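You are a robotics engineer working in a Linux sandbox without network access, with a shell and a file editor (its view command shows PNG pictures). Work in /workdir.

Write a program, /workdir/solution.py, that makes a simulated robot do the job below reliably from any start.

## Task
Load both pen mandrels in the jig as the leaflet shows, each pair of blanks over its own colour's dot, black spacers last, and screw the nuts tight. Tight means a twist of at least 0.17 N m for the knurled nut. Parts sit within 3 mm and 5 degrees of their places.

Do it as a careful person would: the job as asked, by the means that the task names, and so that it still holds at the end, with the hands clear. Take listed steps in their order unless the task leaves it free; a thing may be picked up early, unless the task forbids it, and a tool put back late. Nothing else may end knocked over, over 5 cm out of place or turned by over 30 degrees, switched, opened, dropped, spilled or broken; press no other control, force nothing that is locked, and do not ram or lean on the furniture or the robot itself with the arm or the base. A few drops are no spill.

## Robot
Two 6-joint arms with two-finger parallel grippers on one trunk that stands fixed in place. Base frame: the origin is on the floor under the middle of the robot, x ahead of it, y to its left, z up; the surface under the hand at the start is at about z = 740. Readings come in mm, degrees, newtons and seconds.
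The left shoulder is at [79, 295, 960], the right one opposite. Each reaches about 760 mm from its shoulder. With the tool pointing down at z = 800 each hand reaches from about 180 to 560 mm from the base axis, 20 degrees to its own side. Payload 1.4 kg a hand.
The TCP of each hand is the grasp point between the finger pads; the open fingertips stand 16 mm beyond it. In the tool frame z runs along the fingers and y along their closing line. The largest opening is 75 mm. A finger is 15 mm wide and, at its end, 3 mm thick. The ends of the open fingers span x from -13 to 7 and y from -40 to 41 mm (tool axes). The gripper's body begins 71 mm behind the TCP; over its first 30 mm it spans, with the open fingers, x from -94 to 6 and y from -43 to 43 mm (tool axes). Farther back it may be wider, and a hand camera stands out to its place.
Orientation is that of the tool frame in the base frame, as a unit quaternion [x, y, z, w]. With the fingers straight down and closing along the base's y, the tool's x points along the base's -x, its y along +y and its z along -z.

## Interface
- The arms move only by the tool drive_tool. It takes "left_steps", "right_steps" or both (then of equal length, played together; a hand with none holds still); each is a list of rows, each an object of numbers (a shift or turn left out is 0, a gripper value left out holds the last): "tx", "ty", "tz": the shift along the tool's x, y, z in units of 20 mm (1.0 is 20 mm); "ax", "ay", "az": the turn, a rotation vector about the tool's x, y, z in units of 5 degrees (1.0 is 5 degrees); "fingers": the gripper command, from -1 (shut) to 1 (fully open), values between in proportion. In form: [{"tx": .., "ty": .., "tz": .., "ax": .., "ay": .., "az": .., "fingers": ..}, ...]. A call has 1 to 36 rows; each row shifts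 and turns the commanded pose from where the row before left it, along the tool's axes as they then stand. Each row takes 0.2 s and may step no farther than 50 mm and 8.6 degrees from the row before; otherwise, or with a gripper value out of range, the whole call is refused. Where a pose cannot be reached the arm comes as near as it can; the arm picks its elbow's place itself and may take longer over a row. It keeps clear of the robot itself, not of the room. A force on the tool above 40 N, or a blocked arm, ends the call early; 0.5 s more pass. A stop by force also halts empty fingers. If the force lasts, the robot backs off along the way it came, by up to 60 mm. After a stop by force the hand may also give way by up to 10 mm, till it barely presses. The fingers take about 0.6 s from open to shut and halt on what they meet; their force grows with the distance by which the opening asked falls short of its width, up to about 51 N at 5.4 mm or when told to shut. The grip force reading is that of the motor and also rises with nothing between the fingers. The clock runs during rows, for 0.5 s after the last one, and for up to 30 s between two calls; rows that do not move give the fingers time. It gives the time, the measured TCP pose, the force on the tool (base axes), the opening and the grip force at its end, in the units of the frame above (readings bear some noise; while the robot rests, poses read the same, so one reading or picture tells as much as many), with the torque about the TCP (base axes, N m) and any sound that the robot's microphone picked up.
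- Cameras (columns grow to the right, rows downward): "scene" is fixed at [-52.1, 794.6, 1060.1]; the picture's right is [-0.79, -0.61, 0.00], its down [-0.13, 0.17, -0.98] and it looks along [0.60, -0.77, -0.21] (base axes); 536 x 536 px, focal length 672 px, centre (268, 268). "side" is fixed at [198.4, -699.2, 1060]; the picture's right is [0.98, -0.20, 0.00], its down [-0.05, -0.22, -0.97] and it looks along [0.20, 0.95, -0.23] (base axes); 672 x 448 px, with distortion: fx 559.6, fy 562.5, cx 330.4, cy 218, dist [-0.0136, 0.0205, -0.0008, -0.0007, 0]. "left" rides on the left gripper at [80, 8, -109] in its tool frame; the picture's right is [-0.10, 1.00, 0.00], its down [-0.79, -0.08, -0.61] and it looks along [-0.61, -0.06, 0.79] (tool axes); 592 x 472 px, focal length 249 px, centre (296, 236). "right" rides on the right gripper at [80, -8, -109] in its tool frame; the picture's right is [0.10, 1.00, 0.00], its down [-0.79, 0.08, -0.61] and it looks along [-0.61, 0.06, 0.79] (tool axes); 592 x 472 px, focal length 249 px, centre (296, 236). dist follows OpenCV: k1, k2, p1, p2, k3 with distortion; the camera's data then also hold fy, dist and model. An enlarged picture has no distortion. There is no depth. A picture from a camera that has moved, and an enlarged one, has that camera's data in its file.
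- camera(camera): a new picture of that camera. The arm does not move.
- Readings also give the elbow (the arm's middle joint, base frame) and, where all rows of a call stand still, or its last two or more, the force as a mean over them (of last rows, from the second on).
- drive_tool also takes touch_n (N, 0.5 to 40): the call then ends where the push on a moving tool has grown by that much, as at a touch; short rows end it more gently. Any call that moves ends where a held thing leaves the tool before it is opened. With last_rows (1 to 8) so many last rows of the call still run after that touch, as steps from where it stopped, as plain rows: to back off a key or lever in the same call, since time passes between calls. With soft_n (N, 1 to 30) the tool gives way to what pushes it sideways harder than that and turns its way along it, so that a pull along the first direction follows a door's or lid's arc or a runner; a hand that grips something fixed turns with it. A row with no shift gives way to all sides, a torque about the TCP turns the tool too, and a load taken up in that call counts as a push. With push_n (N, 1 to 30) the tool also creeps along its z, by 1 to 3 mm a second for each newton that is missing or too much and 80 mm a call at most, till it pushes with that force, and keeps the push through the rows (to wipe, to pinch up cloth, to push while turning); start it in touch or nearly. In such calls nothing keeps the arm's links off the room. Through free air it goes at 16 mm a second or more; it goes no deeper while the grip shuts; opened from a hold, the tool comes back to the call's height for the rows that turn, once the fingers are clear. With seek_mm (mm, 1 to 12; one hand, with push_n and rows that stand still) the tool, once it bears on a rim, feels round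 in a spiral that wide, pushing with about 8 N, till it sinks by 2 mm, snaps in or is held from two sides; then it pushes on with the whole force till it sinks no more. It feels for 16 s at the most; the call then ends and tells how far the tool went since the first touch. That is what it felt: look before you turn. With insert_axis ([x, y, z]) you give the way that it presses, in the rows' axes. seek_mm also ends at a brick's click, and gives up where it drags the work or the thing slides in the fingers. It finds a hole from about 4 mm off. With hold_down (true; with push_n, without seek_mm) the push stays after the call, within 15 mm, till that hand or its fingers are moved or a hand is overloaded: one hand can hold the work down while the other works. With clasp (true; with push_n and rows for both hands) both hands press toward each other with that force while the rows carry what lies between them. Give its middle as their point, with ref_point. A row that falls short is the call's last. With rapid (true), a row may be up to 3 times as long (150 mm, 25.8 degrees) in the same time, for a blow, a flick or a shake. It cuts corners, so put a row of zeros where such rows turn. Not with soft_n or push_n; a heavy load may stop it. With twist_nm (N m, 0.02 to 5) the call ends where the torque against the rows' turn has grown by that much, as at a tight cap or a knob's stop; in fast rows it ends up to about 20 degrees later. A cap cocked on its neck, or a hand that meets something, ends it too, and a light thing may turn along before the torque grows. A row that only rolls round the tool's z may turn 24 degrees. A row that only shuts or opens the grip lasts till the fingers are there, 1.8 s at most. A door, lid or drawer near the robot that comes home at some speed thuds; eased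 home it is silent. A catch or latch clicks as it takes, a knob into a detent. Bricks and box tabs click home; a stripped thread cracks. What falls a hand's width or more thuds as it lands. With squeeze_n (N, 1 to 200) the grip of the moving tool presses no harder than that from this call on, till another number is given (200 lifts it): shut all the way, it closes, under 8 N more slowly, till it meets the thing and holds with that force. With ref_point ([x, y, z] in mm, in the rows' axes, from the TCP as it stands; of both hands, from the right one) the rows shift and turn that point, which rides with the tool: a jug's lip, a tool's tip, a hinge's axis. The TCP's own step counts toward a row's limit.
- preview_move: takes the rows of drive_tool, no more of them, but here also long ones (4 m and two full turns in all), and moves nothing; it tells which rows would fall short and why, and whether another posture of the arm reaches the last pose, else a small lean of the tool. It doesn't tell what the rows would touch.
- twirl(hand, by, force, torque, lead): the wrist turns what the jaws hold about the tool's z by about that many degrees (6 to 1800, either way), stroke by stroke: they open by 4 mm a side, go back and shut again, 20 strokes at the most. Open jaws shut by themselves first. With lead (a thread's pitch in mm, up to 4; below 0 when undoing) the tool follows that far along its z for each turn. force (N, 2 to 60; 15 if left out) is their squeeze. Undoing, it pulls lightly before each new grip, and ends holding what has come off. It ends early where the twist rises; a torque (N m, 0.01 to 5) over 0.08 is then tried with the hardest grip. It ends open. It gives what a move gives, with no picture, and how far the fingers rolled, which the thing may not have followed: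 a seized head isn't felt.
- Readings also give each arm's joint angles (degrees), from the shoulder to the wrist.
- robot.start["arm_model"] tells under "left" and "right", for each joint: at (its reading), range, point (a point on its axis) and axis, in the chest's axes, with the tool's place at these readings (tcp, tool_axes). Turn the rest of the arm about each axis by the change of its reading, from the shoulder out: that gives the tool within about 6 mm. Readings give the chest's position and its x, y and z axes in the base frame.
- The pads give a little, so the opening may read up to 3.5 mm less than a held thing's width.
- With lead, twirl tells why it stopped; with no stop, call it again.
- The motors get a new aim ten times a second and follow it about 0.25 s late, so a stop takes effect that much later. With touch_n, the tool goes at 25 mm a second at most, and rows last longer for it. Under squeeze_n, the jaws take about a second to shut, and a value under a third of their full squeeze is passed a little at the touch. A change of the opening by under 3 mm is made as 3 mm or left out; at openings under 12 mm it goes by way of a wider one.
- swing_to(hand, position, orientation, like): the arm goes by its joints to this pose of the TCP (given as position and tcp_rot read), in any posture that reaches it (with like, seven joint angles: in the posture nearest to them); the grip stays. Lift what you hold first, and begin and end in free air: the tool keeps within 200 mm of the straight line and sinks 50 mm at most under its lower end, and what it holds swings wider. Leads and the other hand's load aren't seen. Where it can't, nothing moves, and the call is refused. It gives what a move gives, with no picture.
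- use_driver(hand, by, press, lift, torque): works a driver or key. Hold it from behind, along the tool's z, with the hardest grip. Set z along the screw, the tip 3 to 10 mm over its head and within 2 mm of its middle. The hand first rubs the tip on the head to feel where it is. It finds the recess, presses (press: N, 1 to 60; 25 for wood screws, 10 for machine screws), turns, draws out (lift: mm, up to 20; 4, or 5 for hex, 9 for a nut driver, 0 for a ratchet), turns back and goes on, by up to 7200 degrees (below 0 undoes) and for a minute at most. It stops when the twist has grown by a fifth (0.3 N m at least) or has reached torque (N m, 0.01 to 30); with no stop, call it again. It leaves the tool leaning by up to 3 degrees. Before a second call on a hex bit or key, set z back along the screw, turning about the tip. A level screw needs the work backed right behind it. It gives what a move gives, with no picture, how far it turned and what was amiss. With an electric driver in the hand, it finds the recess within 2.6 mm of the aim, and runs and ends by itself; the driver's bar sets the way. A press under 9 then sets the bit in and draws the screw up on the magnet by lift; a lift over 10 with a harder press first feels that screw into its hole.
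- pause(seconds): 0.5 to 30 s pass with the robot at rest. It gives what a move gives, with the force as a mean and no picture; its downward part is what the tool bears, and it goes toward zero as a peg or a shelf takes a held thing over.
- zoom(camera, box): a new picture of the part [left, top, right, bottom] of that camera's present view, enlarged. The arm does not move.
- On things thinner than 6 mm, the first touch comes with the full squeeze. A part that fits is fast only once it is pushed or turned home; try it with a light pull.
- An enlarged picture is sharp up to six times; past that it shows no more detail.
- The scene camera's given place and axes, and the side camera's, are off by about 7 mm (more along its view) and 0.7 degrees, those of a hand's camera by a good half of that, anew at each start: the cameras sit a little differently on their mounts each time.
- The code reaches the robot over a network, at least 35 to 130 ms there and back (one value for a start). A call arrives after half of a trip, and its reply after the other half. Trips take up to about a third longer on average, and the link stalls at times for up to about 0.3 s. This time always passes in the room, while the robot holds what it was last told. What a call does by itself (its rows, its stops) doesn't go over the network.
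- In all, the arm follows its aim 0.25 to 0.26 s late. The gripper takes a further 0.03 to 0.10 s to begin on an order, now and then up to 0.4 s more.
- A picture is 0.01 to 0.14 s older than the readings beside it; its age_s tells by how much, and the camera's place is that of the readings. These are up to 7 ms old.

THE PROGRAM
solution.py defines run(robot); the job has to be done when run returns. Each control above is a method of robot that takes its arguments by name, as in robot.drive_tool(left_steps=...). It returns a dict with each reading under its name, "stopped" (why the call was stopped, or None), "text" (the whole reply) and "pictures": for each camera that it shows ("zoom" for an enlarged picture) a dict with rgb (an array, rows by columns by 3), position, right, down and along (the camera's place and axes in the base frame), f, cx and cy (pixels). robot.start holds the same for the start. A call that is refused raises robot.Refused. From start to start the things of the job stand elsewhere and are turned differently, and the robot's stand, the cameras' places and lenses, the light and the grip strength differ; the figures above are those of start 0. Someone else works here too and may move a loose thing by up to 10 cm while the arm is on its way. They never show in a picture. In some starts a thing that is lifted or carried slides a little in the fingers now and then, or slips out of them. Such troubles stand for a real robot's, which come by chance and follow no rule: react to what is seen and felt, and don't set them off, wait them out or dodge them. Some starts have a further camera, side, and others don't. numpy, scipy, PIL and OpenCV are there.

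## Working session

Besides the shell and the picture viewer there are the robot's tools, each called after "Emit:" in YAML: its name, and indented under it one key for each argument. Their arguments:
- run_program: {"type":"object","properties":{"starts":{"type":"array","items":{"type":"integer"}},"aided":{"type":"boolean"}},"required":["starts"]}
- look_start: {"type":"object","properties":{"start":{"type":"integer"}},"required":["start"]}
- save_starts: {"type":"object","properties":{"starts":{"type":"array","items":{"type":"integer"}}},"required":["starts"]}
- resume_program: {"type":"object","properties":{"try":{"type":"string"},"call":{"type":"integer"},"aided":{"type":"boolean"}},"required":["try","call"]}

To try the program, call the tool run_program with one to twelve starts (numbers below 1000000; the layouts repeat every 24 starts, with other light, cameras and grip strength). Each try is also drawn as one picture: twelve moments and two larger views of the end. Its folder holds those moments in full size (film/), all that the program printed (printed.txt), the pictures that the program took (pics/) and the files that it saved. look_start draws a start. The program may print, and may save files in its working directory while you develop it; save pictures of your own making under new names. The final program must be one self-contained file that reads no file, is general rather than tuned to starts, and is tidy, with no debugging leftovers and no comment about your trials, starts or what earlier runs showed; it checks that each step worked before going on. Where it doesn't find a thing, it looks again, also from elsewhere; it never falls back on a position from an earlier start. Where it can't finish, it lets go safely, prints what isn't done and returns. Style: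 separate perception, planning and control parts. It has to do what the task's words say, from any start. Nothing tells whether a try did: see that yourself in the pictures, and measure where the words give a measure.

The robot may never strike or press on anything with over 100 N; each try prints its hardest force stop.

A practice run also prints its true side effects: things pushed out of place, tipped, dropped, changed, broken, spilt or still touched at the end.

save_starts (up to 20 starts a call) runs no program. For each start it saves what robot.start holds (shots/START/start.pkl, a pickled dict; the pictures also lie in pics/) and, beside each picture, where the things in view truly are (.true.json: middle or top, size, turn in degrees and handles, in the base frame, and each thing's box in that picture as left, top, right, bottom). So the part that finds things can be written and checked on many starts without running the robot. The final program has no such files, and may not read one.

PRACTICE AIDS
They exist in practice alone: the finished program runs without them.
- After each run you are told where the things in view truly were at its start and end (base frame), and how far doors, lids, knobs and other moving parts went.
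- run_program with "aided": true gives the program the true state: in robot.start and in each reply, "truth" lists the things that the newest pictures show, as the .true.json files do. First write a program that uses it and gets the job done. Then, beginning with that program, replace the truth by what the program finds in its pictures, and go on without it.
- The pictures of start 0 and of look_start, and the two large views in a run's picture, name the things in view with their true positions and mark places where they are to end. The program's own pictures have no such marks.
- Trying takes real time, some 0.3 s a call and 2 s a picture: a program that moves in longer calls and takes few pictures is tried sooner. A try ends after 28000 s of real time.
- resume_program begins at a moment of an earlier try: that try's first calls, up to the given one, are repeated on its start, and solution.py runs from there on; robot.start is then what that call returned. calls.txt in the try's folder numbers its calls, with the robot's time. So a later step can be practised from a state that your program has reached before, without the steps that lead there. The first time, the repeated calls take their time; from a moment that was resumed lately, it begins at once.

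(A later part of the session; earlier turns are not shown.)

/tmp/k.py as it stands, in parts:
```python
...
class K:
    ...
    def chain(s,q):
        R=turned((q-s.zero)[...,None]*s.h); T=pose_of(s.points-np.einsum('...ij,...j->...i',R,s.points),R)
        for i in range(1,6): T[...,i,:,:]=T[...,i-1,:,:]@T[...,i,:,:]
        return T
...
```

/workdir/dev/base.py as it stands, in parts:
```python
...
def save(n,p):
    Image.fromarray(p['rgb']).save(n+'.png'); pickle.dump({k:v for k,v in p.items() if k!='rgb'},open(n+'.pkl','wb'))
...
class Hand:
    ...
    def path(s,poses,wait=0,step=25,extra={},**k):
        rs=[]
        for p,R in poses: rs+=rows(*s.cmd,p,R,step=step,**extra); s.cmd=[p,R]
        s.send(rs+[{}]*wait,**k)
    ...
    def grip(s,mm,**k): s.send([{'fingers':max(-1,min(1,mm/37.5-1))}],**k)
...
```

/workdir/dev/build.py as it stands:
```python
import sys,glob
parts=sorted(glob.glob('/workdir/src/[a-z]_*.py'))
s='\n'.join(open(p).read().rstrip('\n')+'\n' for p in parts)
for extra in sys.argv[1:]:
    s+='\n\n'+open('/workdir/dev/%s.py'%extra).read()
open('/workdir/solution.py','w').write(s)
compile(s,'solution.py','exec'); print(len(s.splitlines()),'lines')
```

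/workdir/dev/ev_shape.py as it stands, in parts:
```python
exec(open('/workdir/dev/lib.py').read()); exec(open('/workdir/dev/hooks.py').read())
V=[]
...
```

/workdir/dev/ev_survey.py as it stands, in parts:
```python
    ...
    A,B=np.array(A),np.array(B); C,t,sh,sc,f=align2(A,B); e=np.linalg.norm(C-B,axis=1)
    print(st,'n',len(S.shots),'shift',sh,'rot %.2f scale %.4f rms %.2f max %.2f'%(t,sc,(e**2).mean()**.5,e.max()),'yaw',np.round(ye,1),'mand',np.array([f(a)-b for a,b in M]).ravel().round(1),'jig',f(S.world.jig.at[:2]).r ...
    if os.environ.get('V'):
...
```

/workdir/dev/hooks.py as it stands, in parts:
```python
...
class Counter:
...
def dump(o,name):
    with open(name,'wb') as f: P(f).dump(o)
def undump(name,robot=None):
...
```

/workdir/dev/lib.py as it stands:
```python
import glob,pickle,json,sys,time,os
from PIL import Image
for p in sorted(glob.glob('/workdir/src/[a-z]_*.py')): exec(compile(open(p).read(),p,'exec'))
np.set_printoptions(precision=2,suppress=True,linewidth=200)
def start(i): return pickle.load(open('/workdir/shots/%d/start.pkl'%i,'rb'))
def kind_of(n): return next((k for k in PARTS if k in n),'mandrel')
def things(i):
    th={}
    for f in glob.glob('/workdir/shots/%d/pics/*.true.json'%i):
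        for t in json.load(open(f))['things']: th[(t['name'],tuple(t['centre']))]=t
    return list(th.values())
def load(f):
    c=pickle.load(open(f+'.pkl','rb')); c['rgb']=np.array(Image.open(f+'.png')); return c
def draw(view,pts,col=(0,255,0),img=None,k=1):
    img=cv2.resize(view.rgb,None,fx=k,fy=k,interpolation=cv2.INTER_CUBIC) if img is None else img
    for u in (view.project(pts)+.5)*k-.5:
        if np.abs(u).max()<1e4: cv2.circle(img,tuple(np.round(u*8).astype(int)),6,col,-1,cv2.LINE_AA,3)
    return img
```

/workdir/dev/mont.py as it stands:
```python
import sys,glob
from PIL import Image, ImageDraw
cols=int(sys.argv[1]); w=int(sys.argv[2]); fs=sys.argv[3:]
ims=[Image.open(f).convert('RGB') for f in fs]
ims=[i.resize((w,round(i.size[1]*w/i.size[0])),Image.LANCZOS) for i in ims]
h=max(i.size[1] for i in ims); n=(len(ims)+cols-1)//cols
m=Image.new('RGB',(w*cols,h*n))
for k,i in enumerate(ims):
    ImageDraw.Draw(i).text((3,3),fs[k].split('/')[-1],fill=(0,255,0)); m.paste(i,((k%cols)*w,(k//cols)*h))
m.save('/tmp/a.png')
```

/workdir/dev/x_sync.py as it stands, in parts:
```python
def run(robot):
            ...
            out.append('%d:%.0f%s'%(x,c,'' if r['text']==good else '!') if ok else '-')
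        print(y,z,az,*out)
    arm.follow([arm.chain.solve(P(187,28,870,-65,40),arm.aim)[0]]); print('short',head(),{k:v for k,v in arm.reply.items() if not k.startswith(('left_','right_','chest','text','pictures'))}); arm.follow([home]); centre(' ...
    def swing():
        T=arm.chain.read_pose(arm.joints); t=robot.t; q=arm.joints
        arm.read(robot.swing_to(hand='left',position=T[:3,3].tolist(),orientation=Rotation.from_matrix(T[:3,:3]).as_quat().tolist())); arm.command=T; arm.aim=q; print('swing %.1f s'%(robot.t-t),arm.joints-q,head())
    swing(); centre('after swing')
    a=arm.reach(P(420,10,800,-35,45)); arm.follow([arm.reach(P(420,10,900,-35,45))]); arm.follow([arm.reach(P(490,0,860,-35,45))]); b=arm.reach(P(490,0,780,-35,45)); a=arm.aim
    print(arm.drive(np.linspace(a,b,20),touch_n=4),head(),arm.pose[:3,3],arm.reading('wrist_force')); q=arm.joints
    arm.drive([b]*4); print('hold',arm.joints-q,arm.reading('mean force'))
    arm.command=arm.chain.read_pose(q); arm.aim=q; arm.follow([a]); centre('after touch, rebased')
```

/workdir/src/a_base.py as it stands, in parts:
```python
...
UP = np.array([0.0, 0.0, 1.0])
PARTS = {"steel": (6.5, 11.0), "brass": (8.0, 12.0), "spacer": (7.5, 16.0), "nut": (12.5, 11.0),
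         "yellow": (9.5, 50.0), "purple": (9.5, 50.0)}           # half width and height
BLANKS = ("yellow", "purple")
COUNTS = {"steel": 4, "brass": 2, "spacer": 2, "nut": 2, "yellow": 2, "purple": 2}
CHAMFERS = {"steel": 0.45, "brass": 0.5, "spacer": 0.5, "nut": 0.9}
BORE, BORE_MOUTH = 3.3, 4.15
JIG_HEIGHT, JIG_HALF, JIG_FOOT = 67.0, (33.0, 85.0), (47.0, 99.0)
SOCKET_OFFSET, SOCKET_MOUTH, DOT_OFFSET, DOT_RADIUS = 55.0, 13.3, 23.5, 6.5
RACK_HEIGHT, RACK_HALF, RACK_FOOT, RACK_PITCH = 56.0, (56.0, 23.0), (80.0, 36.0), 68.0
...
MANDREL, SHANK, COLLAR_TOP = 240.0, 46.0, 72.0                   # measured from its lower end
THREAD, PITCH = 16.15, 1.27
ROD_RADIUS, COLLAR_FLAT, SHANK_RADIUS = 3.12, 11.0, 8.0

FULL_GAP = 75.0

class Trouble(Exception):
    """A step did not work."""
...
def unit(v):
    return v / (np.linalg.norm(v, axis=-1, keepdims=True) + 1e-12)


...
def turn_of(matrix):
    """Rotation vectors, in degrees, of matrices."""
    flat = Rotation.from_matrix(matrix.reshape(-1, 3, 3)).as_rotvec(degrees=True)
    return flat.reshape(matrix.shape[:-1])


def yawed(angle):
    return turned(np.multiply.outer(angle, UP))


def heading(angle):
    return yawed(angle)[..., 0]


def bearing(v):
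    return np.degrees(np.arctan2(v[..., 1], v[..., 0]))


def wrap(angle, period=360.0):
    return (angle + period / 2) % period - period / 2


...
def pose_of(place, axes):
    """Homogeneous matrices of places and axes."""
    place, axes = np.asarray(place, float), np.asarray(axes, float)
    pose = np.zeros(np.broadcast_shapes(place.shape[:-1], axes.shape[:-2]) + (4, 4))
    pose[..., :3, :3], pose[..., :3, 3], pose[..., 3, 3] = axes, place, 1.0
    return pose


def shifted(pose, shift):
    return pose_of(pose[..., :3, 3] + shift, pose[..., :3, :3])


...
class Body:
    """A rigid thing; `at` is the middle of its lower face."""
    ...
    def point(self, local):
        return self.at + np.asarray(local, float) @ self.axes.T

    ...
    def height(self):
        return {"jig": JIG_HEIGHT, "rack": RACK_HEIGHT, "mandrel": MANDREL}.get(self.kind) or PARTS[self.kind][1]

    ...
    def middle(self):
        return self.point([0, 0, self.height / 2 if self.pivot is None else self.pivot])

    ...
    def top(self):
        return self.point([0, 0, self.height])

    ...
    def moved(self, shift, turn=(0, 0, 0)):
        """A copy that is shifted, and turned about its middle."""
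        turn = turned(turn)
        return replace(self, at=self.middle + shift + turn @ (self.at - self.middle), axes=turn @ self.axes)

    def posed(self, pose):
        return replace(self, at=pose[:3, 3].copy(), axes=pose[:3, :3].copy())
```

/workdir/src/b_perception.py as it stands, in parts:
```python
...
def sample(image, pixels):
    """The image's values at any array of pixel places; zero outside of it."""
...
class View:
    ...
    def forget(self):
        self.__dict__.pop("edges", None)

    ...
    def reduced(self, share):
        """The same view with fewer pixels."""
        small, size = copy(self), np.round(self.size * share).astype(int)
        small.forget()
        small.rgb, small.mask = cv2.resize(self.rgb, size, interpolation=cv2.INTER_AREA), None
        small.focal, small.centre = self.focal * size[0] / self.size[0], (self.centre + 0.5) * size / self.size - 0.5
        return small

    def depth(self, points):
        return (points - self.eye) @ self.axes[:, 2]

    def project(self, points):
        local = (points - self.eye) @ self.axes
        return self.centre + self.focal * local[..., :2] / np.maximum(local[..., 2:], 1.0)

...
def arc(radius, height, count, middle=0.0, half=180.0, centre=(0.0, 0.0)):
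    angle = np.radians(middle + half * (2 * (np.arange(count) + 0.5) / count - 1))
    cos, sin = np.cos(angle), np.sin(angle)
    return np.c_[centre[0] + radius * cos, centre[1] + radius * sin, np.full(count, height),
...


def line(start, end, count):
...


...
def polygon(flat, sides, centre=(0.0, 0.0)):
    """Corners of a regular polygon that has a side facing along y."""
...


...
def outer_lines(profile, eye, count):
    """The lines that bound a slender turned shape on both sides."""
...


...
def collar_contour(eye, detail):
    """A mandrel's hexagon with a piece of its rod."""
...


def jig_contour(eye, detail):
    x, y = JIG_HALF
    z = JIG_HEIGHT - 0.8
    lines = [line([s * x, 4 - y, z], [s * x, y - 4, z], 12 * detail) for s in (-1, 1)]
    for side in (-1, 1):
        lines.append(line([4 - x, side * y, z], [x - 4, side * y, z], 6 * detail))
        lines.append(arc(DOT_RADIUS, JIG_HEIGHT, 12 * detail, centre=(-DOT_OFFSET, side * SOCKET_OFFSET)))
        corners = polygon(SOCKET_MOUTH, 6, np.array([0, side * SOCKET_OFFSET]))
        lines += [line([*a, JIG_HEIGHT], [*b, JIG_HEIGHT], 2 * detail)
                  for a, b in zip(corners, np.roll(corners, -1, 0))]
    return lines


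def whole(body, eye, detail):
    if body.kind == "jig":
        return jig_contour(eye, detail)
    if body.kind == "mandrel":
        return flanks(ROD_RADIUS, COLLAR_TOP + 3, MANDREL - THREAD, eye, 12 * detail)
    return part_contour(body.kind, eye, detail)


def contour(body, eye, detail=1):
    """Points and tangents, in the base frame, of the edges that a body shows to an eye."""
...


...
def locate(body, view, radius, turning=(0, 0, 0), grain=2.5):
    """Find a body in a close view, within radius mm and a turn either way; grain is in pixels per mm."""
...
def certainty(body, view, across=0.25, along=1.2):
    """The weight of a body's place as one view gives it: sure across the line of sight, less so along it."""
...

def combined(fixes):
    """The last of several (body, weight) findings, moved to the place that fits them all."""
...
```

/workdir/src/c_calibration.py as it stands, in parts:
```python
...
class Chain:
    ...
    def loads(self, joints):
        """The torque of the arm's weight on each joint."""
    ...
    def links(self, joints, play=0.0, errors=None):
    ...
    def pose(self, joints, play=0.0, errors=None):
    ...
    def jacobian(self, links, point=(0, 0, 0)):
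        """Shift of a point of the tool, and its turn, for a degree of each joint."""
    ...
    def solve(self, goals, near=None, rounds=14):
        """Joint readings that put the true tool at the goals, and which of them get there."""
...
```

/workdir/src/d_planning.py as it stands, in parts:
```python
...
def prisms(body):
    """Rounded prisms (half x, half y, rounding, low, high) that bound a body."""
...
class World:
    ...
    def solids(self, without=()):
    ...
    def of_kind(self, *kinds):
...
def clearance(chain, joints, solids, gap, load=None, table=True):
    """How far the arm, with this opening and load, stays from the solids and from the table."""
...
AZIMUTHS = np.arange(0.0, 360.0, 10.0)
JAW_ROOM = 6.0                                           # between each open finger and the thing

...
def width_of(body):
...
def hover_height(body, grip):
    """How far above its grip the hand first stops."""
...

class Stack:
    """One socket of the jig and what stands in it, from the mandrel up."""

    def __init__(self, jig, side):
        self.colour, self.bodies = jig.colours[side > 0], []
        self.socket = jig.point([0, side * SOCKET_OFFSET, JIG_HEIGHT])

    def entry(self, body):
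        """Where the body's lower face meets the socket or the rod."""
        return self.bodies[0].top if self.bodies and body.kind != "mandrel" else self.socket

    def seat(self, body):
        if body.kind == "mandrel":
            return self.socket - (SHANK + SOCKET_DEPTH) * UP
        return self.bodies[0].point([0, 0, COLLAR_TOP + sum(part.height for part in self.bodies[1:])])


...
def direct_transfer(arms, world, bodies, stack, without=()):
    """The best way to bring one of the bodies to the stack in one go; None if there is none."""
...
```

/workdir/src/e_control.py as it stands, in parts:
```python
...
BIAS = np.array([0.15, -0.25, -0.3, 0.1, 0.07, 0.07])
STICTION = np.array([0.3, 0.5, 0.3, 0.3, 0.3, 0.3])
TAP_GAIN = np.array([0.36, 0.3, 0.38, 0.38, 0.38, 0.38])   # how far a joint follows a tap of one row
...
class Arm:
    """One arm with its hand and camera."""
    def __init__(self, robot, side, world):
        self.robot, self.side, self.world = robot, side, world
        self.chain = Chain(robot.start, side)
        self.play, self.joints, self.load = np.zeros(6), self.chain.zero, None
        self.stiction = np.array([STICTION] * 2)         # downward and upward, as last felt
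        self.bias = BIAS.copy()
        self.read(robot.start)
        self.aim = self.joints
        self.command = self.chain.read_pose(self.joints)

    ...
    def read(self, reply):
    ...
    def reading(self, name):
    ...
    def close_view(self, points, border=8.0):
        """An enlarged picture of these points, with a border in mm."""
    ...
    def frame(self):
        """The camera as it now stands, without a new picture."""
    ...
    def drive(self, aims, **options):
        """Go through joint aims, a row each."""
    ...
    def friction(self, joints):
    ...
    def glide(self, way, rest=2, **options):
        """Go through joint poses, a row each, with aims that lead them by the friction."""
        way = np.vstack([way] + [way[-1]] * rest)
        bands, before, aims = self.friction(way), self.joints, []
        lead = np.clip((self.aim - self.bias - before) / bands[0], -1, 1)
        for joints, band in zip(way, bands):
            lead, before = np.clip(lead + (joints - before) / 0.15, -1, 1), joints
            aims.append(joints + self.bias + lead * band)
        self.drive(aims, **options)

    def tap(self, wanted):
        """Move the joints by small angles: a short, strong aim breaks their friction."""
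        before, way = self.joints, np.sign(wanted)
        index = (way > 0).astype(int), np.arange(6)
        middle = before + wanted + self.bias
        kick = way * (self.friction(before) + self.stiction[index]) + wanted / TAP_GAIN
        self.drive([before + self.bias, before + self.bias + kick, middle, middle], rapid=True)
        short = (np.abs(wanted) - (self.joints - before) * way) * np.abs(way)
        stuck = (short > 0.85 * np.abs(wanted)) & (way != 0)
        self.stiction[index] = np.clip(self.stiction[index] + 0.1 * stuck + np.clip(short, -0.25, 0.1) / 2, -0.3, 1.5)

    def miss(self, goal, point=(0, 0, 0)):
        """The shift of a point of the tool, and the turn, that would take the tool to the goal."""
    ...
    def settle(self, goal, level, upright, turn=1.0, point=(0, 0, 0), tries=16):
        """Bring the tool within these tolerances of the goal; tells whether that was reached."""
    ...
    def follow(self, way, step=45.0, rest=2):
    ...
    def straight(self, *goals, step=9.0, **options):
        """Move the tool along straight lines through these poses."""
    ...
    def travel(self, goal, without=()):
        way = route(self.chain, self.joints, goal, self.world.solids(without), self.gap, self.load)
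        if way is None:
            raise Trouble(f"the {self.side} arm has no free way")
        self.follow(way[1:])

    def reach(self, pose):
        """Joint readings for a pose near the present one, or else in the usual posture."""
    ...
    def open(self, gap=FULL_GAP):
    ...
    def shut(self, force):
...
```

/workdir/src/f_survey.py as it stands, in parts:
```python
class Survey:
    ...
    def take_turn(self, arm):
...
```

```bash
cd /workdir && cat >> dev/hooks.py <<'E'
LOG=[]; SEEN=[0]
def _wrap():
    global locate
    g,t,l=Arm.glide,Arm.tap,locate
    def glide(s,way,*a,**k):
        b=s.joints; g(s,way,*a,**k); LOG.append(('glide',s.side,b,np.array(way),s.aim,s.joints,s.chain.loads(s.joints),s.load.kind if s.load else None,s.bias.copy()))
    def tap(s,w):
        b=s.joints; st=s.stiction.copy(); t(s,w); LOG.append(('tap',s.side,b,w,st,s.joints,s.chain.loads(b),s.load.kind if s.load else None,s.bias.copy()))
    def loc(body,view,*a,**k):
        f=l(body,view,*a,**k)
        if os.getcwd().count('/runs/') or os.path.exists('pics'):
            img=view.rgb.copy()
            for u in view.project(contour(f,view.eye,3)[0]):
                if np.abs(u).max()<1e4: cv2.circle(img,tuple(np.round(u*8).astype(int)),6,(0,255,0),-1,cv2.LINE_AA,3)
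            img=np.ascontiguousarray(img[::-1,::-1]); cv2.putText(img,'%s %.2f'%(f.kind,f.score),(5,460),0,.7,(255,0,0),2)
            SEEN[0]+=1; Image.fromarray(img).save('see_%03d.jpg'%SEEN[0],quality=88); v=copy(view); v.forget(); LOG.append(('see',SEEN[0],body,f,v,a,k))
        return f
    Arm.glide,Arm.tap,locate=glide,tap,loc
_wrap()
def snap(robot,name,cam='scene',box=None):
    p=(robot.zoom(camera=cam,box=box)['pictures']['zoom'] if box else robot.camera(camera=cam)['pictures'][cam]); Image.fromarray(np.asarray(p['rgb'])).save(name+'.png')
def resumed(robot,path):
    """state saved by an earlier try"""
    robot=Counter(robot); return robot,undump('/workdir/runs/'+path,robot)
E
cat > dev/x_m1.py <<'E'
def sight(arm,body,radius,turning=(0,0,0),grain=2.5,along=1.2):
    view=arm.close_view(contour(body,arm.frame.eye)[0],radius); f=locate(body,view,radius,turning,grain); print('  see',f.kind,f.middle-body.middle,'%.1f %.2f'%(f.yaw-body.yaw,f.score)); return f,certainty(f,view,along=along)
def run(robot):
    robot,S=resumed(robot,'017_start0/survey.pkl'); W=S.world; stacks=[Stack(W.jig,s) for s in (1,-1)]
    T=direct_transfer(S.arms[:1],W,W.of_kind('mandrel'),stacks[0]); arm=T.arm; m=T.body; print(arm.side,T.grip,T.taking,T.leaving,m.at,m.yaw,W.jig.at,W.jig.yaw); S.take_turn(arm)
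    tool=T.grip.tool(T.taking); back=-45*heading(m.yaw+T.taking); arm.open(30)
    arm.travel(arm.reach(shifted(m.pose@tool,back)))
    c=replace(m,feature=collar_contour,pivot=60); F=[sight(arm,c,10,(0,0,6))]; c=F[0][0]
    arm.straight(c.pose@tool); F.append(sight(arm,c,5,(0,0,3))); c=combined(F); print(arm.settle(c.pose@tool,1,2)); arm.shut(200); print('gap',arm.gap,arm.reading('gripper_force'))
    c=sight(arm,c,4,(0,0,3))[0]
    arm.load=c.posed(np.linalg.inv(arm.pose)@c.pose); G=shifted(arm.pose,62*UP); arm.straight(G); print('miss',arm.miss(G),arm.aim-arm.joints); arm.settle(G,2,2)
    sight(arm,arm.held,5,(0,0,3)); snap(robot,'hand',arm.side); v=arm.close_view(arm.held.point([[0,0,0],[0,0,50]]),10); Image.fromarray(v.rgb).save('shank.png'); snap(robot,'sc','scene',[60,200,260,400])
    dump((S,T,v),'held.pkl'); dump(LOG,'log.pkl'); print(robot.n)
E
python3 dev/build.py hooks x_m1
```

```text
1691 lines
```

Emit:
resume_program:
  try: "runs/017_start0"
  call: 71

```text
start 0: the program ran to its end; ended at 230 s after 36 calls; force stops 0; side effects: pm mandrel1 is still touched; picture: runs/018_start0/film.png
truly, at the start (base frame, mm): pen mandrel middle [486.0, 350.0, 871.0], turned -90.0 degrees; steel bushing middle [390.0, 17.0, 745.0], turned -148.0 degrees; purple pen blank middle [404.0, 116.0, 765.0], turned -113.0 degrees; brass bushing middle [403.0, -38.0, 746.0], turned -87.0 degrees; purple pen blank middle [300.0, 341.0, 765.0], turned -142.0 degrees; steel bushing middle [318.0, -14.0, 745.0], turned 45.0 degrees; black spacer middle [289.0, -52.0, 748.0], turned -99.0 degrees; pen mandrel middle [554.0, 350.0, 871.0], turned -90.0 degrees; steel bushing middle [366.0, -24.0, 745.0], turned 74.0 degrees; yellow pen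 blank middle [395.0, 262.0, 765.0], turned 150.0 degrees; brass bushing middle [395.0, 177.0, 746.0], turned -77.0 degrees; yellow pen blank middle [338.0, 39.0, 765.0], turned -7.0 degrees; steel bushing middle [334.0, 80.0, 745.0], turned -108.0 degrees; black spacer middle [454.0, -39.0, 748.0], turned -95.0 degrees; knurled nut middle [298.0, -175.0, 745.0], turned 119.0 degrees; knurled nut middle [407.0, -80.0, 745.0], turned -141.0 degrees
truly, at the end (base frame, mm): pen mandrel middle [479.0, 349.0, 923.0], turned -90.0 degrees; steel bushing middle [390.0, 17.0, 745.0], turned -148.0 degrees; purple pen blank middle [404.0, 116.0, 765.0], turned -113.0 degrees; brass bushing middle [403.0, -38.0, 746.0], turned -87.0 degrees; purple pen blank middle [300.0, 341.0, 765.0], turned -142.0 degrees; steel bushing middle [318.0, -14.0, 745.0], turned 45.0 degrees; black spacer middle [289.0, -52.0, 748.0], turned -99.0 degrees; pen mandrel middle [554.0, 350.0, 871.0], turned -90.0 degrees; steel bushing middle [366.0, -24.0, 745.0], turned 74.0 degrees; yellow pen blank middle [395.0, 262.0, 765.0], turned 150.0 degrees; brass bushing middle [395.0, 177.0, 746.0], turned -77.0 degrees; yellow pen blank middle [338.0, 39.0, 765.0], turned -7.0 degrees; steel bushing middle [334.0, 80.0, 745.0], turned -108.0 degrees; black spacer middle [454.0, -39.0, 748.0], turned -95.0 degrees; knurled nut middle [298.0, -175.0, 745.0], turned 119.0 degrees; knurled nut middle [407.0, -80.0, 745.0], turned -141.0 degrees
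left Grip(tilt=62, height=105, pinch=(-1, 0, 3), cost=0.0) 180.0 0.0 [482.49 352.47 751.  ] -179.55098276931878 [485.46 101.57 740.17] -0.17545726440088225
  see mandrel [-1.21  0.6   2.75] 359.0 0.76
  see mandrel [-0.26 -0.36 -0.69] -0.3 0.78
True
gap 5.5 50.8
  see mandrel [ 0.36 -0.82  0.69] -0.1 0.78
miss [ 7.31  1.23 12.82  0.53 -2.71  0.03] [ 0.04 -1.99 -1.75 -0.46 -0.08  0.26]
  see mandrel [ 0.17 -0.26 -1.36] 0.2 0.83
36
```

```bash
cd /workdir/runs/018_start0 && python3 ../../dev/mont.py 4 420 see_002.jpg hand.png shank.png sc.png
```

```text
(no output)
```

View /tmp/a.png

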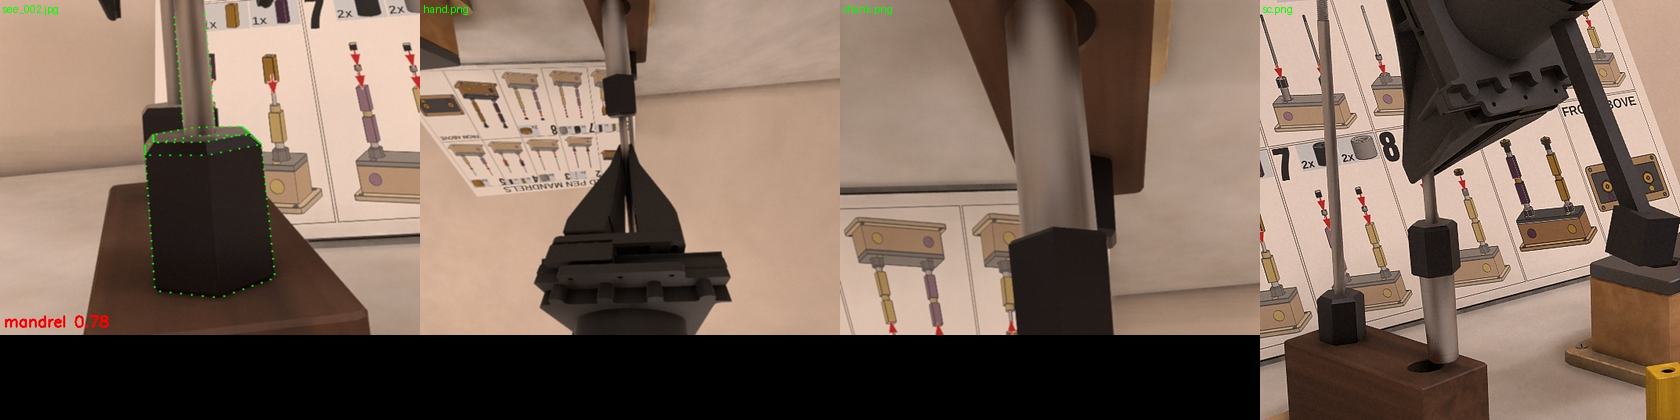

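```bash
cd /workdir && python3 - <<'E'
def sub(path,a,b,n=1):
    s=open(path).read(); assert a in s,(path,a); open(path,'w').write(s.replace(a,b,n))
E_='src/e_control.py'
sub(E_,'STICTION =','COMPLIANCE = np.array([0, 0.6, 0.7, 5, 5, 5])             # degrees for each N m that a held thing adds\nSTICTION =')
sub(E_,'        self.bias = BIAS.copy()\n','        self.drift = np.zeros(6)                         # by how much moves have lately missed\n')
sub(E_,'''    def glide(''','''    def bias(self, joints):
        """The middle of the friction's band: the aim that leaves each joint free of it."""
        if self.load is None:
            return BIAS + self.drift
        lifts = np.degrees(self.chain.jacobian(self.chain.links(joints), self.load.middle)[..., 2, :]) / 1000
        return BIAS + self.drift + COMPLIANCE * WEIGHTS[self.load.kind] * lifts

    def glide(''')
sub(E_,'''        bands, before, aims = self.friction(way), self.joints, []
        lead = np.clip((self.aim - self.bias - before) / bands[0], -1, 1)
        for joints, band in zip(way, bands):
            lead, before = np.clip(lead + (joints - before) / 0.15, -1, 1), joints
            aims.append(joints + self.bias + lead * band)
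        self.drive(aims, **options)
''','''        leads = [np.clip((self.aim - self.bias(self.joints) - self.joints) / self.friction(self.joints), -1, 1)]
        for step in np.diff(way, axis=0, prepend=[self.joints]):
            leads.append(np.clip(leads[-1] + step / 0.15, -1, 1))
        self.drive(way + self.bias(way) + leads[1:] * self.friction(way), **options)
''')
sub(E_,'''        middle = before + wanted + self.bias
''','''        middle = before + self.bias(before)
''')
sub(E_,"[before + self.bias, before + self.bias + kick, middle, middle]","[middle, middle + kick, middle + wanted, middle + wanted]")
sub(E_,'''        self.follow(way[1:])

    def reach''','''        moving = np.abs(goal - way[-2]) > 1.5
        self.follow(way[1:])
        self.drift += 0.2 * np.clip(goal - self.joints, -1, 1) * moving

    def reach''')
sub('src/a_base.py','CHAMFERS =','WEIGHTS = {"steel": 0.08, "brass": 0.16, "spacer": 0.1, "nut": 0.4, "yellow": 0.2, "purple": 0.2, "mandrel": 2.0}\nCHAMFERS =')
H='dev/hooks.py'; s=open(H).read().replace("s.bias.copy()","s.bias(s.joints)").replace("    robot=Counter(robot); return robot,undump('/workdir/runs/'+path,robot)","    robot=Counter(robot); return robot,undump('/workdir/runs/'+path,robot)\ndef sight(arm,body,radius,turning=(0,0,0),grain=2.5,along=1.2):\n    view=arm.close_view(contour(body,arm.frame.eye)[0],radius); f=locate(body,view,radius,turning,grain); print('  see',f.kind,f.middle-body.middle,'%.1f %.2f'%(wrap(f.yaw-body.yaw),f.score)); return f,certainty(f,view,along=along)"); open(H,'w').write(s)
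E
cat > dev/x_m1.py <<'E'
def run(robot):
    robot,S=resumed(robot,'017_start0/survey.pkl'); W=S.world; stacks=[Stack(W.jig,s) for s in (1,-1)]
    for a in S.arms: a.drift=np.zeros(6); del a.__dict__['bias']
    T=direct_transfer(S.arms[:1],W,W.of_kind('mandrel'),stacks[0]); arm=T.arm; m=T.body; S.take_turn(arm)
    tool=T.grip.tool(T.taking); back=-45*heading(m.yaw+T.taking); arm.open(30)
    arm.travel(arm.reach(shifted(m.pose@tool,back)))
    c=replace(m,feature=collar_contour,pivot=60); F=[sight(arm,c,10,(0,0,6))]; c=F[0][0]
    arm.straight(c.pose@tool); F.append(sight(arm,c,5,(0,0,3))); c=combined(F); print(arm.settle(c.pose@tool,1,2)); arm.shut(200)
    c=sight(arm,c,4,(0,0,3))[0]
    arm.load=c.posed(np.linalg.inv(arm.pose)@c.pose); G=shifted(arm.pose,70*UP); arm.straight(G); print('miss',arm.miss(G),arm.reach(G)-arm.joints); W.bodies.remove(m)
    sight(arm,arm.held,5,(0,0,3)); st=stacks[0]; tool=T.grip.tool(T.leaving); G=pose_of(st.socket,W.jig.axes)@tool; V=[]
    for back,up in ((110,25),(60,12),(0,12)):
        g=shifted(G,up*UP-back*heading(W.jig.yaw+T.leaving)); q=arm.reach(g); arm.travel(q); print(q-arm.joints,arm.miss(g)); v=arm.close_view(st.socket+np.array([[-30,0,0],[15,0,0],[0,15,0],[0,-15,0]]),4); V.append(v); Image.fromarray(draw(v,contour(W.jig,v.eye,3)[0])[::-1,::-1]).save('sock%d.png'%back)
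    v=arm.close_view(arm.held.point([[0,0,0],[0,0,75]]),10); V.append(v); Image.fromarray(v.rgb[::-1,::-1]).save('shank.png'); snap(robot,'sc','scene',[200,230,350,380])
    dump((S,T,V,stacks),'held.pkl'); dump(LOG,'log.pkl'); print(robot.n)
E
sed -n '/^def draw/,$p' dev/lib.py >> dev/hooks.py; python3 dev/build.py hooks x_m1
```

```text
1709 lines
```

Emit:
resume_program:
  try: "runs/017_start0"
  call: 71

```text
start 0: the program ran to its end; ended at 219 s after 26 calls; force stops 0; side effects: pm mandrel1 is still touched; picture: runs/019_start0/film.png
truly, at the start (base frame, mm): pen mandrel middle [486.0, 350.0, 871.0], turned -90.0 degrees; steel bushing middle [390.0, 17.0, 745.0], turned -148.0 degrees; purple pen blank middle [404.0, 116.0, 765.0], turned -113.0 degrees; brass bushing middle [403.0, -38.0, 746.0], turned -87.0 degrees; purple pen blank middle [300.0, 341.0, 765.0], turned -142.0 degrees; steel bushing middle [318.0, -14.0, 745.0], turned 45.0 degrees; black spacer middle [289.0, -52.0, 748.0], turned -99.0 degrees; pen mandrel middle [554.0, 350.0, 871.0], turned -90.0 degrees; steel bushing middle [366.0, -24.0, 745.0], turned 74.0 degrees; yellow pen blank middle [395.0, 262.0, 765.0], turned 150.0 degrees; brass bushing middle [395.0, 177.0, 746.0], turned -77.0 degrees; yellow pen blank middle [338.0, 39.0, 765.0], turned -7.0 degrees; steel bushing middle [334.0, 80.0, 745.0], turned -108.0 degrees; black spacer middle [454.0, -39.0, 748.0], turned -95.0 degrees; knurled nut middle [298.0, -175.0, 745.0], turned 119.0 degrees; knurled nut middle [407.0, -80.0, 745.0], turned -141.0 degrees
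truly, at the end (base frame, mm): pen mandrel middle [490.0, 153.0, 937.0], turned -90.0 degrees; steel bushing middle [390.0, 17.0, 745.0], turned -148.0 degrees; purple pen blank middle [404.0, 116.0, 765.0], turned -113.0 degrees; brass bushing middle [403.0, -38.0, 746.0], turned -87.0 degrees; purple pen blank middle [300.0, 341.0, 765.0], turned -142.0 degrees; steel bushing middle [318.0, -14.0, 745.0], turned 45.0 degrees; black spacer middle [289.0, -52.0, 748.0], turned -99.0 degrees; pen mandrel middle [554.0, 350.0, 871.0], turned -90.0 degrees; steel bushing middle [366.0, -24.0, 745.0], turned 74.0 degrees; yellow pen blank middle [395.0, 262.0, 765.0], turned 150.0 degrees; brass bushing middle [395.0, 177.0, 746.0], turned -77.0 degrees; yellow pen blank middle [338.0, 39.0, 765.0], turned -7.0 degrees; steel bushing middle [334.0, 80.0, 745.0], turned -108.0 degrees; black spacer middle [454.0, -39.0, 748.0], turned -95.0 degrees; knurled nut middle [298.0, -175.0, 745.0], turned 119.0 degrees; knurled nut middle [407.0, -80.0, 745.0], turned -141.0 degrees
  see mandrel [-1.28  0.76  3.03] -1.1 0.76
  see mandrel [ 0.02 -0.48 -0.74] -0.1 0.81
True
  see mandrel [ 0.17 -0.87  0.29] 0.6 0.76
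miss [ 0.6   0.66  1.29  0.13 -0.47  0.08] [-0.22 -0.16  0.2  -0.62  0.03 -0.02]
  see mandrel [-0.08 -0.13 -1.21] -1.2 0.80
[-0.2   0.08  0.22 -0.57  0.55  0.26] [ 0.76  1.6   0.24 -0.15 -0.43  0.74]
[-0.22  0.21 -0.04 -0.48 -0.47 -0.24] [ 1.76  0.4  -0.43 -0.1  -0.01 -0.25]
[-0.08  0.15 -0.34  0.14 -0.37 -0.16] [ 1.49  0.12  0.01  0.01  0.16 -0.27]
26
```

```bash
cd /workdir/runs/019_start0 && python3 ../../dev/mont.py 4 420 sock110.png sock60.png shank.png sc.png
```

```text
(no output)
```

View /tmp/a.png

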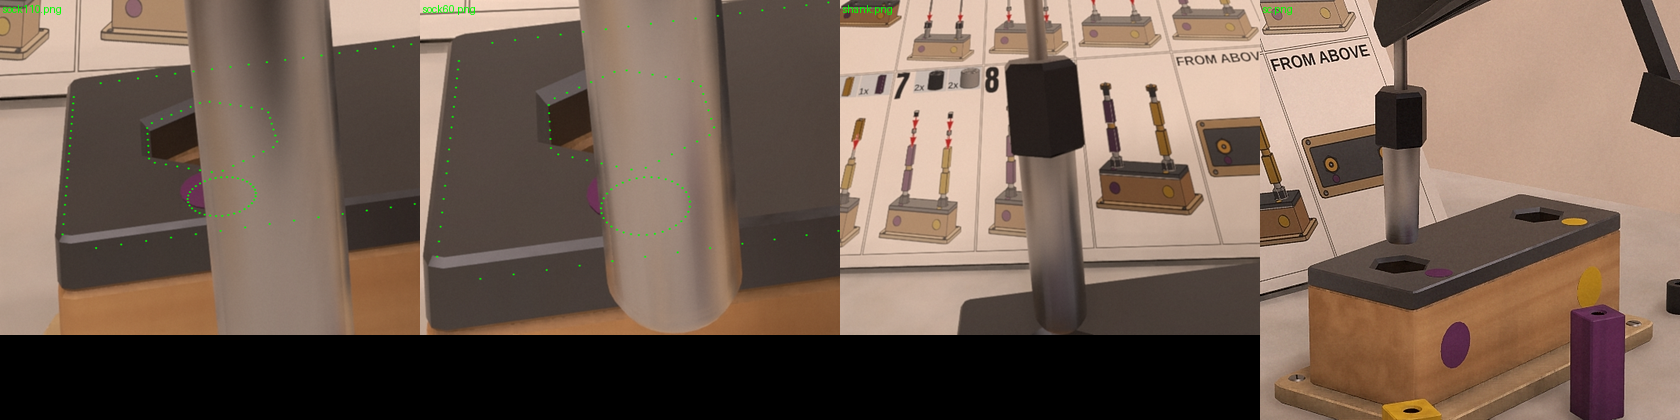

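```bash
cd /workdir && cat > /tmp/v.py <<'E'
exec(open('/workdir/dev/lib.py').read()); exec(open('/workdir/dev/hooks.py').read())
S,T,V,stacks=undump('runs/019_start0/held.pkl'); arm=T.arm; v=V[-1]; b=locate(arm.held,v,4,(0,0,3)); print(b.middle-arm.held.middle,b.score)
def rect(v,b,z0,z1,w,k):
    side=unit(np.cross(b.axes[:,2],b.at-v.eye)); X,Z=np.meshgrid(np.arange(-w,w,1/k),np.arange(z1,z0,-1/k))
    img=sample(v.rgb,v.project(b.at+X[...,None]*side+Z[...,None]*b.axes[:,2])); img=(255*(img/255.)**.6).astype(np.uint8)
    return img
img=rect(v,b,-12,80,18,10); g=np.abs(np.diff(cv2.GaussianBlur(img,(0,0),1.5).astype(float),axis=1)).sum(2)
for z in (42,35,28,20,12,6,3):
    row=g[int((80-z)*10)-8:int((80-z)*10)+8].mean(0); print(z,(row[70:125].argmax()+70.5)/10-18,(row[235:290].argmax()+235.5)/10-18)
for z in range(-10,80,5): cv2.line(img,(0,(80-z)*10),(20,(80-z)*10),(0,255,0)); cv2.putText(img,str(z),(22,(80-z)*10+4),0,.4,(0,255,0))
Image.fromarray(np.hstack([img,cv2.resize(draw(v,contour(b,v.eye,3)[0],k=2)[::-1,::-1][:,400:800],(390,920))])).resize((560,690)).save('/tmp/a.png')
E
python3 /tmp/v.py
```

```text
[ 1.45 -0.25 -0.27] 0.7430249533850942
42 -8.65 9.95
35 -8.55 8.75
28 -8.35 8.25
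20 -8.15 8.25
12 -7.35 7.75
6 -7.85 7.850000000000001
3 -7.65 7.850000000000001
```

View /tmp/a.png

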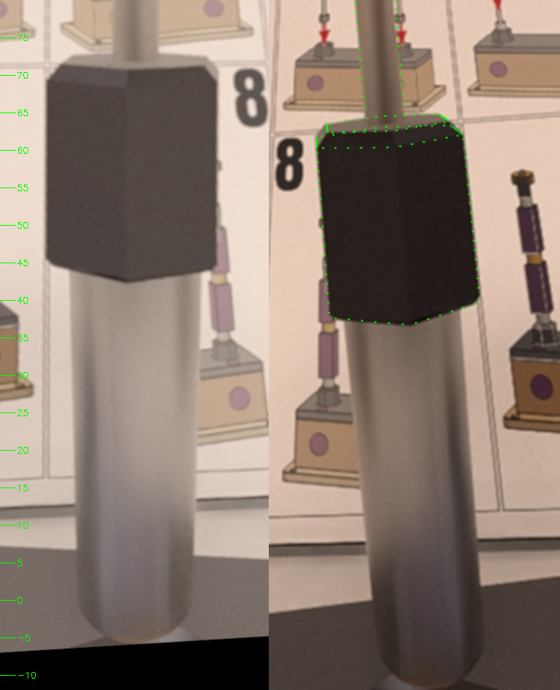

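```bash
cd /workdir && python3 - <<'E'
def sub(path,a,b,n=1):
    s=open(path).read(); assert a in s,(path,a); open(path,'w').write(s.replace(a,b,n))
A='src/a_base.py'; B='src/b_perception.py'; D='src/d_planning.py'
sub(A,'SHANK_RADIUS = 3.12, 11.0, 8.0','SHANK_RADIUS, SHANK_END = 3.12, 11.0, 8.75, 7.7')
sub(A,'''{"jig": JIG_HEIGHT, "rack": RACK_HEIGHT, "mandrel": MANDREL}.get(self.kind) or PARTS[self.kind][1]''','HEIGHTS[self.kind]')
sub(A,'FULL_GAP = 75.0','HEIGHTS = {"jig": JIG_HEIGHT, "rack": RACK_HEIGHT, "socket": 0.0, "mandrel": MANDREL,\n           **{kind: height for kind, (_, height) in PARTS.items()}}\n\nFULL_GAP = 75.0')
sub(B,'''        small.rgb, small.mask = cv2.resize(self.rgb, size, interpolation=cv2.INTER_AREA), None
''','''        small.rgb = cv2.resize(self.rgb, size, interpolation=cv2.INTER_AREA)
        small.mask = None if self.mask is None else cv2.resize(self.mask, size, interpolation=cv2.INTER_AREA)
''')
sub(B,'''    def depth(self, points):''','''    def hide(self, points):
        """Mask what lies behind the hull of these points."""
        if self.mask is None:
            self.mask = np.zeros(self.rgb.shape[:2], np.uint8)
        hull = cv2.convexHull(np.clip(self.project(points), -9999, 9999).astype(np.int32))
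        cv2.fillConvexPoly(self.mask, hull, 255)

    def depth(self, points):''')
sub(B,'''def jig_contour(eye, detail):''','''def shank_contour(eye, detail):
    """A mandrel's hexagon and the taper under it."""
    return (collar_contour(eye, detail) + [arc(SHANK_END, 0.3, 6 * detail, bearing(eye), 80)]
            + outer_lines([(SHANK_END, 1), (SHANK_RADIUS - 0.1, SHANK - 5)], eye, 10 * detail))


def socket_contour(eye, detail):
    """The chamfered mouth of a socket, with its dot."""
    lines = [arc(DOT_RADIUS, 0, 10 * detail, centre=(-DOT_OFFSET, 0))]
    for flat, z in ((SOCKET_MOUTH, 0.0), (SOCKET_MOUTH - 2, -2.0)):
        corners = polygon(flat, 6)
        lines += [line([*a, z], [*b, z], 3 * detail) for a, b in zip(corners, np.roll(corners, -1, 0))
                  if z == 0 or unit(a + b) @ unit(eye[:2]) < -0.3]
    return lines


def jig_contour(eye, detail):''')
sub(B,'''    if body.kind == "mandrel":
        return flanks''','''    if body.kind == "socket":
        return socket_contour(eye, detail)
    if body.kind == "mandrel":
        return flanks''')
E
cat > src/g_skills.py <<'E'

# ======================================================================================
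# Skills
# ======================================================================================

SQUEEZE = {"mandrel": 200, "nut": 30}
USUAL_SQUEEZE = 22


def collar_of(mandrel):
    return replace(mandrel, feature=collar_contour, pivot=60.0)


def tip_of(stack):
    bare = COLLAR_TOP + sum(part.height for part in stack.bodies[1:]) + 3
    return replace(stack.bodies[0], feature=partial(tip_contour, bare=max(bare, MANDREL - 40)), pivot=MANDREL - 6)


class Worker:
    """What one arm can do with the parts."""

    def __init__(self, arm, world):
        self.arm, self.world = arm, world

    # ---- Looking

    def look(self, body, radius, turning=(0, 0, 0), grain=2.5, least=0.55, along=1.2, past_load=True):
        """A close look at a body: where it is, and how sure that is."""
        arm = self.arm
        view = arm.close_view(contour(body, arm.frame.eye)[0], radius)
        if arm.load and past_load:
            for x, y, rounding, low, high in prisms(arm.load):
                rings = [arc(np.hypot(x, y) + rounding + 1, z, 12)[:, :3] for z in (low - 0.5, high)]
                view.hide(arm.held.point(np.vstack(rings)))
        found = locate(body, view, radius, turning, grain)
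        if found.score < least:
            raise Trouble(f"the {body.kind} is not seen where it should be")
        return found, certainty(found, view, along=along)

    def look_at_load(self):
        """Correct where the held thing sits between the fingers."""
        arm = self.arm
        if not -4 < arm.gap - width_of(arm.load) < 2.5:
            raise Trouble(f"the {arm.load.kind} is not in the hand")
        held = arm.held
        found, weight = self.look(held, 5, 7 * arm.pose[:3, 1], least=0.35, past_load=False)
        change = found.middle - held.middle
        if change @ weight @ change < 12:
            found = combined([(held, np.eye(3) / 0.7 ** 2), (found, weight)])
        arm.load = found.posed(np.linalg.inv(arm.pose) @ found.pose)

    def holding(self, pose):
        """The tool's pose that puts the held thing at this one."""
        return pose @ np.linalg.inv(self.arm.load.pose)

    def forward(self, pose):
        """The level direction in which the fingers point."""
        return unit(np.cross(pose[:3, 1], UP))

    # ---- Taking

    def close_on(self, body):
        arm = self.arm
        arm.shut(SQUEEZE.get(body.kind, USUAL_SQUEEZE))
        if not -4 < arm.gap - width_of(body) < 2.5:
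            raise Trouble(f"the fingers did not close on the {body.kind} as they should")
        load = body.posed(np.linalg.inv(arm.pose) @ body.pose)
        arm.load = load.moved([0, -load.middle[1], 0])

    def take_mandrel(self, mandrel, grip, azimuth):
        arm, tool = self.arm, grip.tool(azimuth)
        arm.open(30)
        arm.travel(arm.reach(shifted(mandrel.pose @ tool, -STAND_OFF * self.forward(mandrel.pose @ tool))))
        fixes = [self.look(collar_of(mandrel), 12, 6 * UP)]
        arm.straight(fixes[0][0].pose @ tool)
        found = combined(fixes + [self.look(fixes[0][0], 5, 3 * UP)])
        arm.settle(found.pose @ tool, 1.0, 2.5)
        self.close_on(found)
        self.world.bodies.remove(mandrel)
        arm.straight(shifted(arm.pose, (SHANK + 22) * UP))
        arm.load.feature, arm.load.pivot = shank_contour, 45.0
        self.look_at_load()

    def take_part(self, part, grip, azimuth):
        arm, tool, hover = self.arm, grip.tool(azimuth), hover_height(part, grip) * UP
        turning = 4 * UP * (part.kind in BLANKS)
        arm.open(width_of(part) + 2 * JAW_ROOM)
        arm.travel(arm.reach(shifted(part.pose @ tool, hover)))
        fixes = [self.look(part, 9, turning)]
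        found = combined([(part, np.diag([0, 0, 1.0]) / 1.5 ** 2)] + fixes)
        arm.settle(shifted(found.pose @ tool, hover), 2.0, 6.0, 2.0)
        arm.straight(shifted(found.pose @ tool, 2 * UP), step=7)
        found = combined(fixes + [self.look(found, 4, turning)])
        arm.settle(found.pose @ tool, 1.5, 1.3, 1.5)
        self.close_on(found)
        self.world.bodies.remove(part)
        arm.straight(shifted(arm.pose, hover + 10 * UP))
        self.look_at_load()

    # ---- Fitting

    def upright_at(self, place, azimuth):
        """The pose of the held thing, upright at a place, with the fingers pointing along azimuth."""
        own = np.linalg.inv(self.arm.load.pose)
        return pose_of(place, yawed(azimuth - bearing(self.forward(own))))

    def sink(self, depth, step=5.0):
        """Lower the hand; returns how much of the way is left."""
        goal = shifted(self.arm.pose, -depth * UP)
        self.arm.straight(goal, step=step)
        return -self.arm.miss(goal, self.arm.load.at)[2]

    def let_go(self):
        arm = self.arm
        arm.open(width_of(arm.load) + 2 * JAW_ROOM + 2)
        arm.straight(shifted(arm.pose, -STAND_OFF * self.forward(arm.pose)))

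    def find_from_sides(self, body, tool, back, aside, **options):
        """Place a body by looking from both sides of a tool pose."""
        forward, fixes = self.forward(tool), []
        for side in aside:
            self.arm.travel(self.arm.reach(shifted(tool, side * np.cross(UP, forward) - back * forward)))
            fixes.append(self.look(fixes[-1][0] if fixes else body, 9, **options))
        return fixes

    def insert_mandrel(self, stack, azimuth):
        arm, jig = self.arm, self.world.jig
        axes = self.upright_at(stack.socket, jig.yaw + azimuth)[:3, :3]
        axes = yawed(wrap(jig.yaw - bearing(axes[:, 0]), 60)) @ axes
        over = self.holding(pose_of(stack.socket + 18 * UP, axes))
        socket = combined(self.find_from_sides(Body("socket", stack.socket, jig.axes), over, 70, (45, -45), along=2.5))
        arm.travel(arm.reach(self.holding(pose_of(socket.at + 14 * UP, axes))))
        self.look_at_load()
        arm.settle(self.holding(pose_of(socket.at + 3 * UP, axes)), 0.8, 3.0, point=arm.load.at)
        for depth in (10, 14, 14, 10, 10, 10, 6):
            left = self.sink(depth)
            print("   sink", depth, "%.1f" % left, arm.held.at - socket.at, arm.reading("wrist_force"))
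        mandrel = arm.held
        self.let_go()
        found = self.look(collar_of(mandrel), 8, 3 * UP, least=0.0)[0]
        print("   final", found.at - socket.at)
        mandrel = Body("mandrel", stack.seat(found), jig.axes)
        stack.bodies.append(mandrel)
        self.world.bodies.append(mandrel)

    def find_tip(self, stack, azimuth):
        """Bring the held part just over the rod's tip, which is returned."""
        arm, tip = self.arm, tip_of(stack)
        sight = dict(grain=5.0, least=0.3, along=4.0)
        over = self.holding(self.upright_at(tip.top + 20 * UP, azimuth))
        fixes = self.find_from_sides(tip, over, 10, (40, -40), **sight)
        tip = combined(fixes)
        arm.straight(self.holding(self.upright_at(tip.top + 8 * UP, azimuth)))
        self.look_at_load()
        fixes.append(self.look(tip, 3, **sight))
        return combined(fixes)

    def engage(self, stack, azimuth):
        arm = self.arm
        tip = self.find_tip(stack, azimuth)
        stack.shift(tip.top - stack.bodies[0].top)
        arm.settle(self.holding(self.upright_at(tip.top + 3 * UP, azimuth)), 0.5, 1.5, point=arm.load.at)
        rise = arm.chain.jacobian(arm.chain.links(arm.joints), arm.load.at)[2, 1]
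        arm.glide(arm.joints + np.outer(np.linspace(0.2, 1, 5), [0, -12 / rise, 0, 0, 0, 0]))
        print("   engage", arm.held.at - tip.top, arm.reading("wrist_force"))
        return tip

    def thread_part(self, stack, azimuth):
        arm, azimuth = self.arm, self.world.jig.yaw + azimuth
        tip = self.engage(stack, azimuth)
        seat = stack.seat(arm.load)
        start = self.holding(self.upright_at(tip.top, azimuth))
        depth = free_depth(arm, start, tip.top[2] - seat[2] - 2, self.world)
        goal = shifted(start, -depth * UP)
        arm.straight(goal)
        print("   lowered", "%.0f of %.0f" % (depth, tip.top[2] - seat[2]), arm.miss(goal), arm.reading("wrist_force"))
        part = replace(arm.held, at=seat, axes=self.upright_at(seat, azimuth)[:3, :3])
        self.let_go()
        found = self.look(part, 8, 6 * UP * (part.kind in BLANKS), least=0.0)[0]
        stack.bodies.append(part)
        self.world.bodies.append(part)
E
python3 - <<'E'
def sub(path,a,b,n=1):
    s=open(path).read(); assert a in s,(path,a); open(path,'w').write(s.replace(a,b,n))
D='/workdir/src/d_planning.py'
sub(D,'JAW_ROOM = 6.0 ','STAND_OFF = 45.0                                         # from where the hand comes to a rod, and leaves it\nJAW_ROOM = 6.0 ')
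sub(D,'''class Stack:''','''def free_depth(arm, pose, most, world):
    """How far the hand can sink from a pose, with a rod between its fingers."""
    depths = np.arange(most, 0, -2.0)[::-1]
    joints, reached = arm.chain.solve(shifted(pose, -np.outer(depths, UP)), arm.joints)
    free = reached & (clearance(arm.chain, joints, world.solids(), arm.gap + 8) > 3.5)
    return depths[np.cumprod(free) > 0].max(initial=0.0)


class Stack:''')
sub(D,'''    def entry(self, body):''','''    def shift(self, change):
        for body in self.bodies:
            body.at = body.at + change

    def entry(self, body):''')
H='/workdir/dev/hooks.py'
sub(H,"            SEEN[0]+=1;","            if VERBOSE[0]: print('  see',SEEN[0]+1,f.kind,f.middle-body.middle,turn_of(f.axes@body.axes.T).round(1),'%.2f'%f.score)\n            SEEN[0]+=1;")
sub(H,"LOG=[];","VERBOSE=[1]; LOG=[];")
E
cat > dev/x_m1.py <<'E'
def run(robot):
    robot,S=resumed(robot,'017_start0/survey.pkl'); W=S.world; stacks=[Stack(W.jig,s) for s in (1,-1)]
    for a in S.arms: a.drift=np.zeros(6); del a.__dict__['bias']
    try:
      for st in stacks:
        T=direct_transfer(S.arms,W,[m for m in W.of_kind('mandrel') if not any(m in s.bodies for s in stacks)],st); S.take_turn(T.arm); w=Worker(T.arm,W); print(T.arm.side,T.grip,T.taking,T.leaving)
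        w.take_mandrel(T.body,T.grip,T.taking); w.insert_mandrel(st,T.leaving)
    except Exception: traceback.print_exc()
    snap(robot,'sc','scene',[150,170,370,390])
    dump((S,stacks),'state.pkl'); dump(LOG,'log.pkl'); print(robot.n)
E
python3 dev/build.py hooks x_m1
```

```text
1929 lines
```

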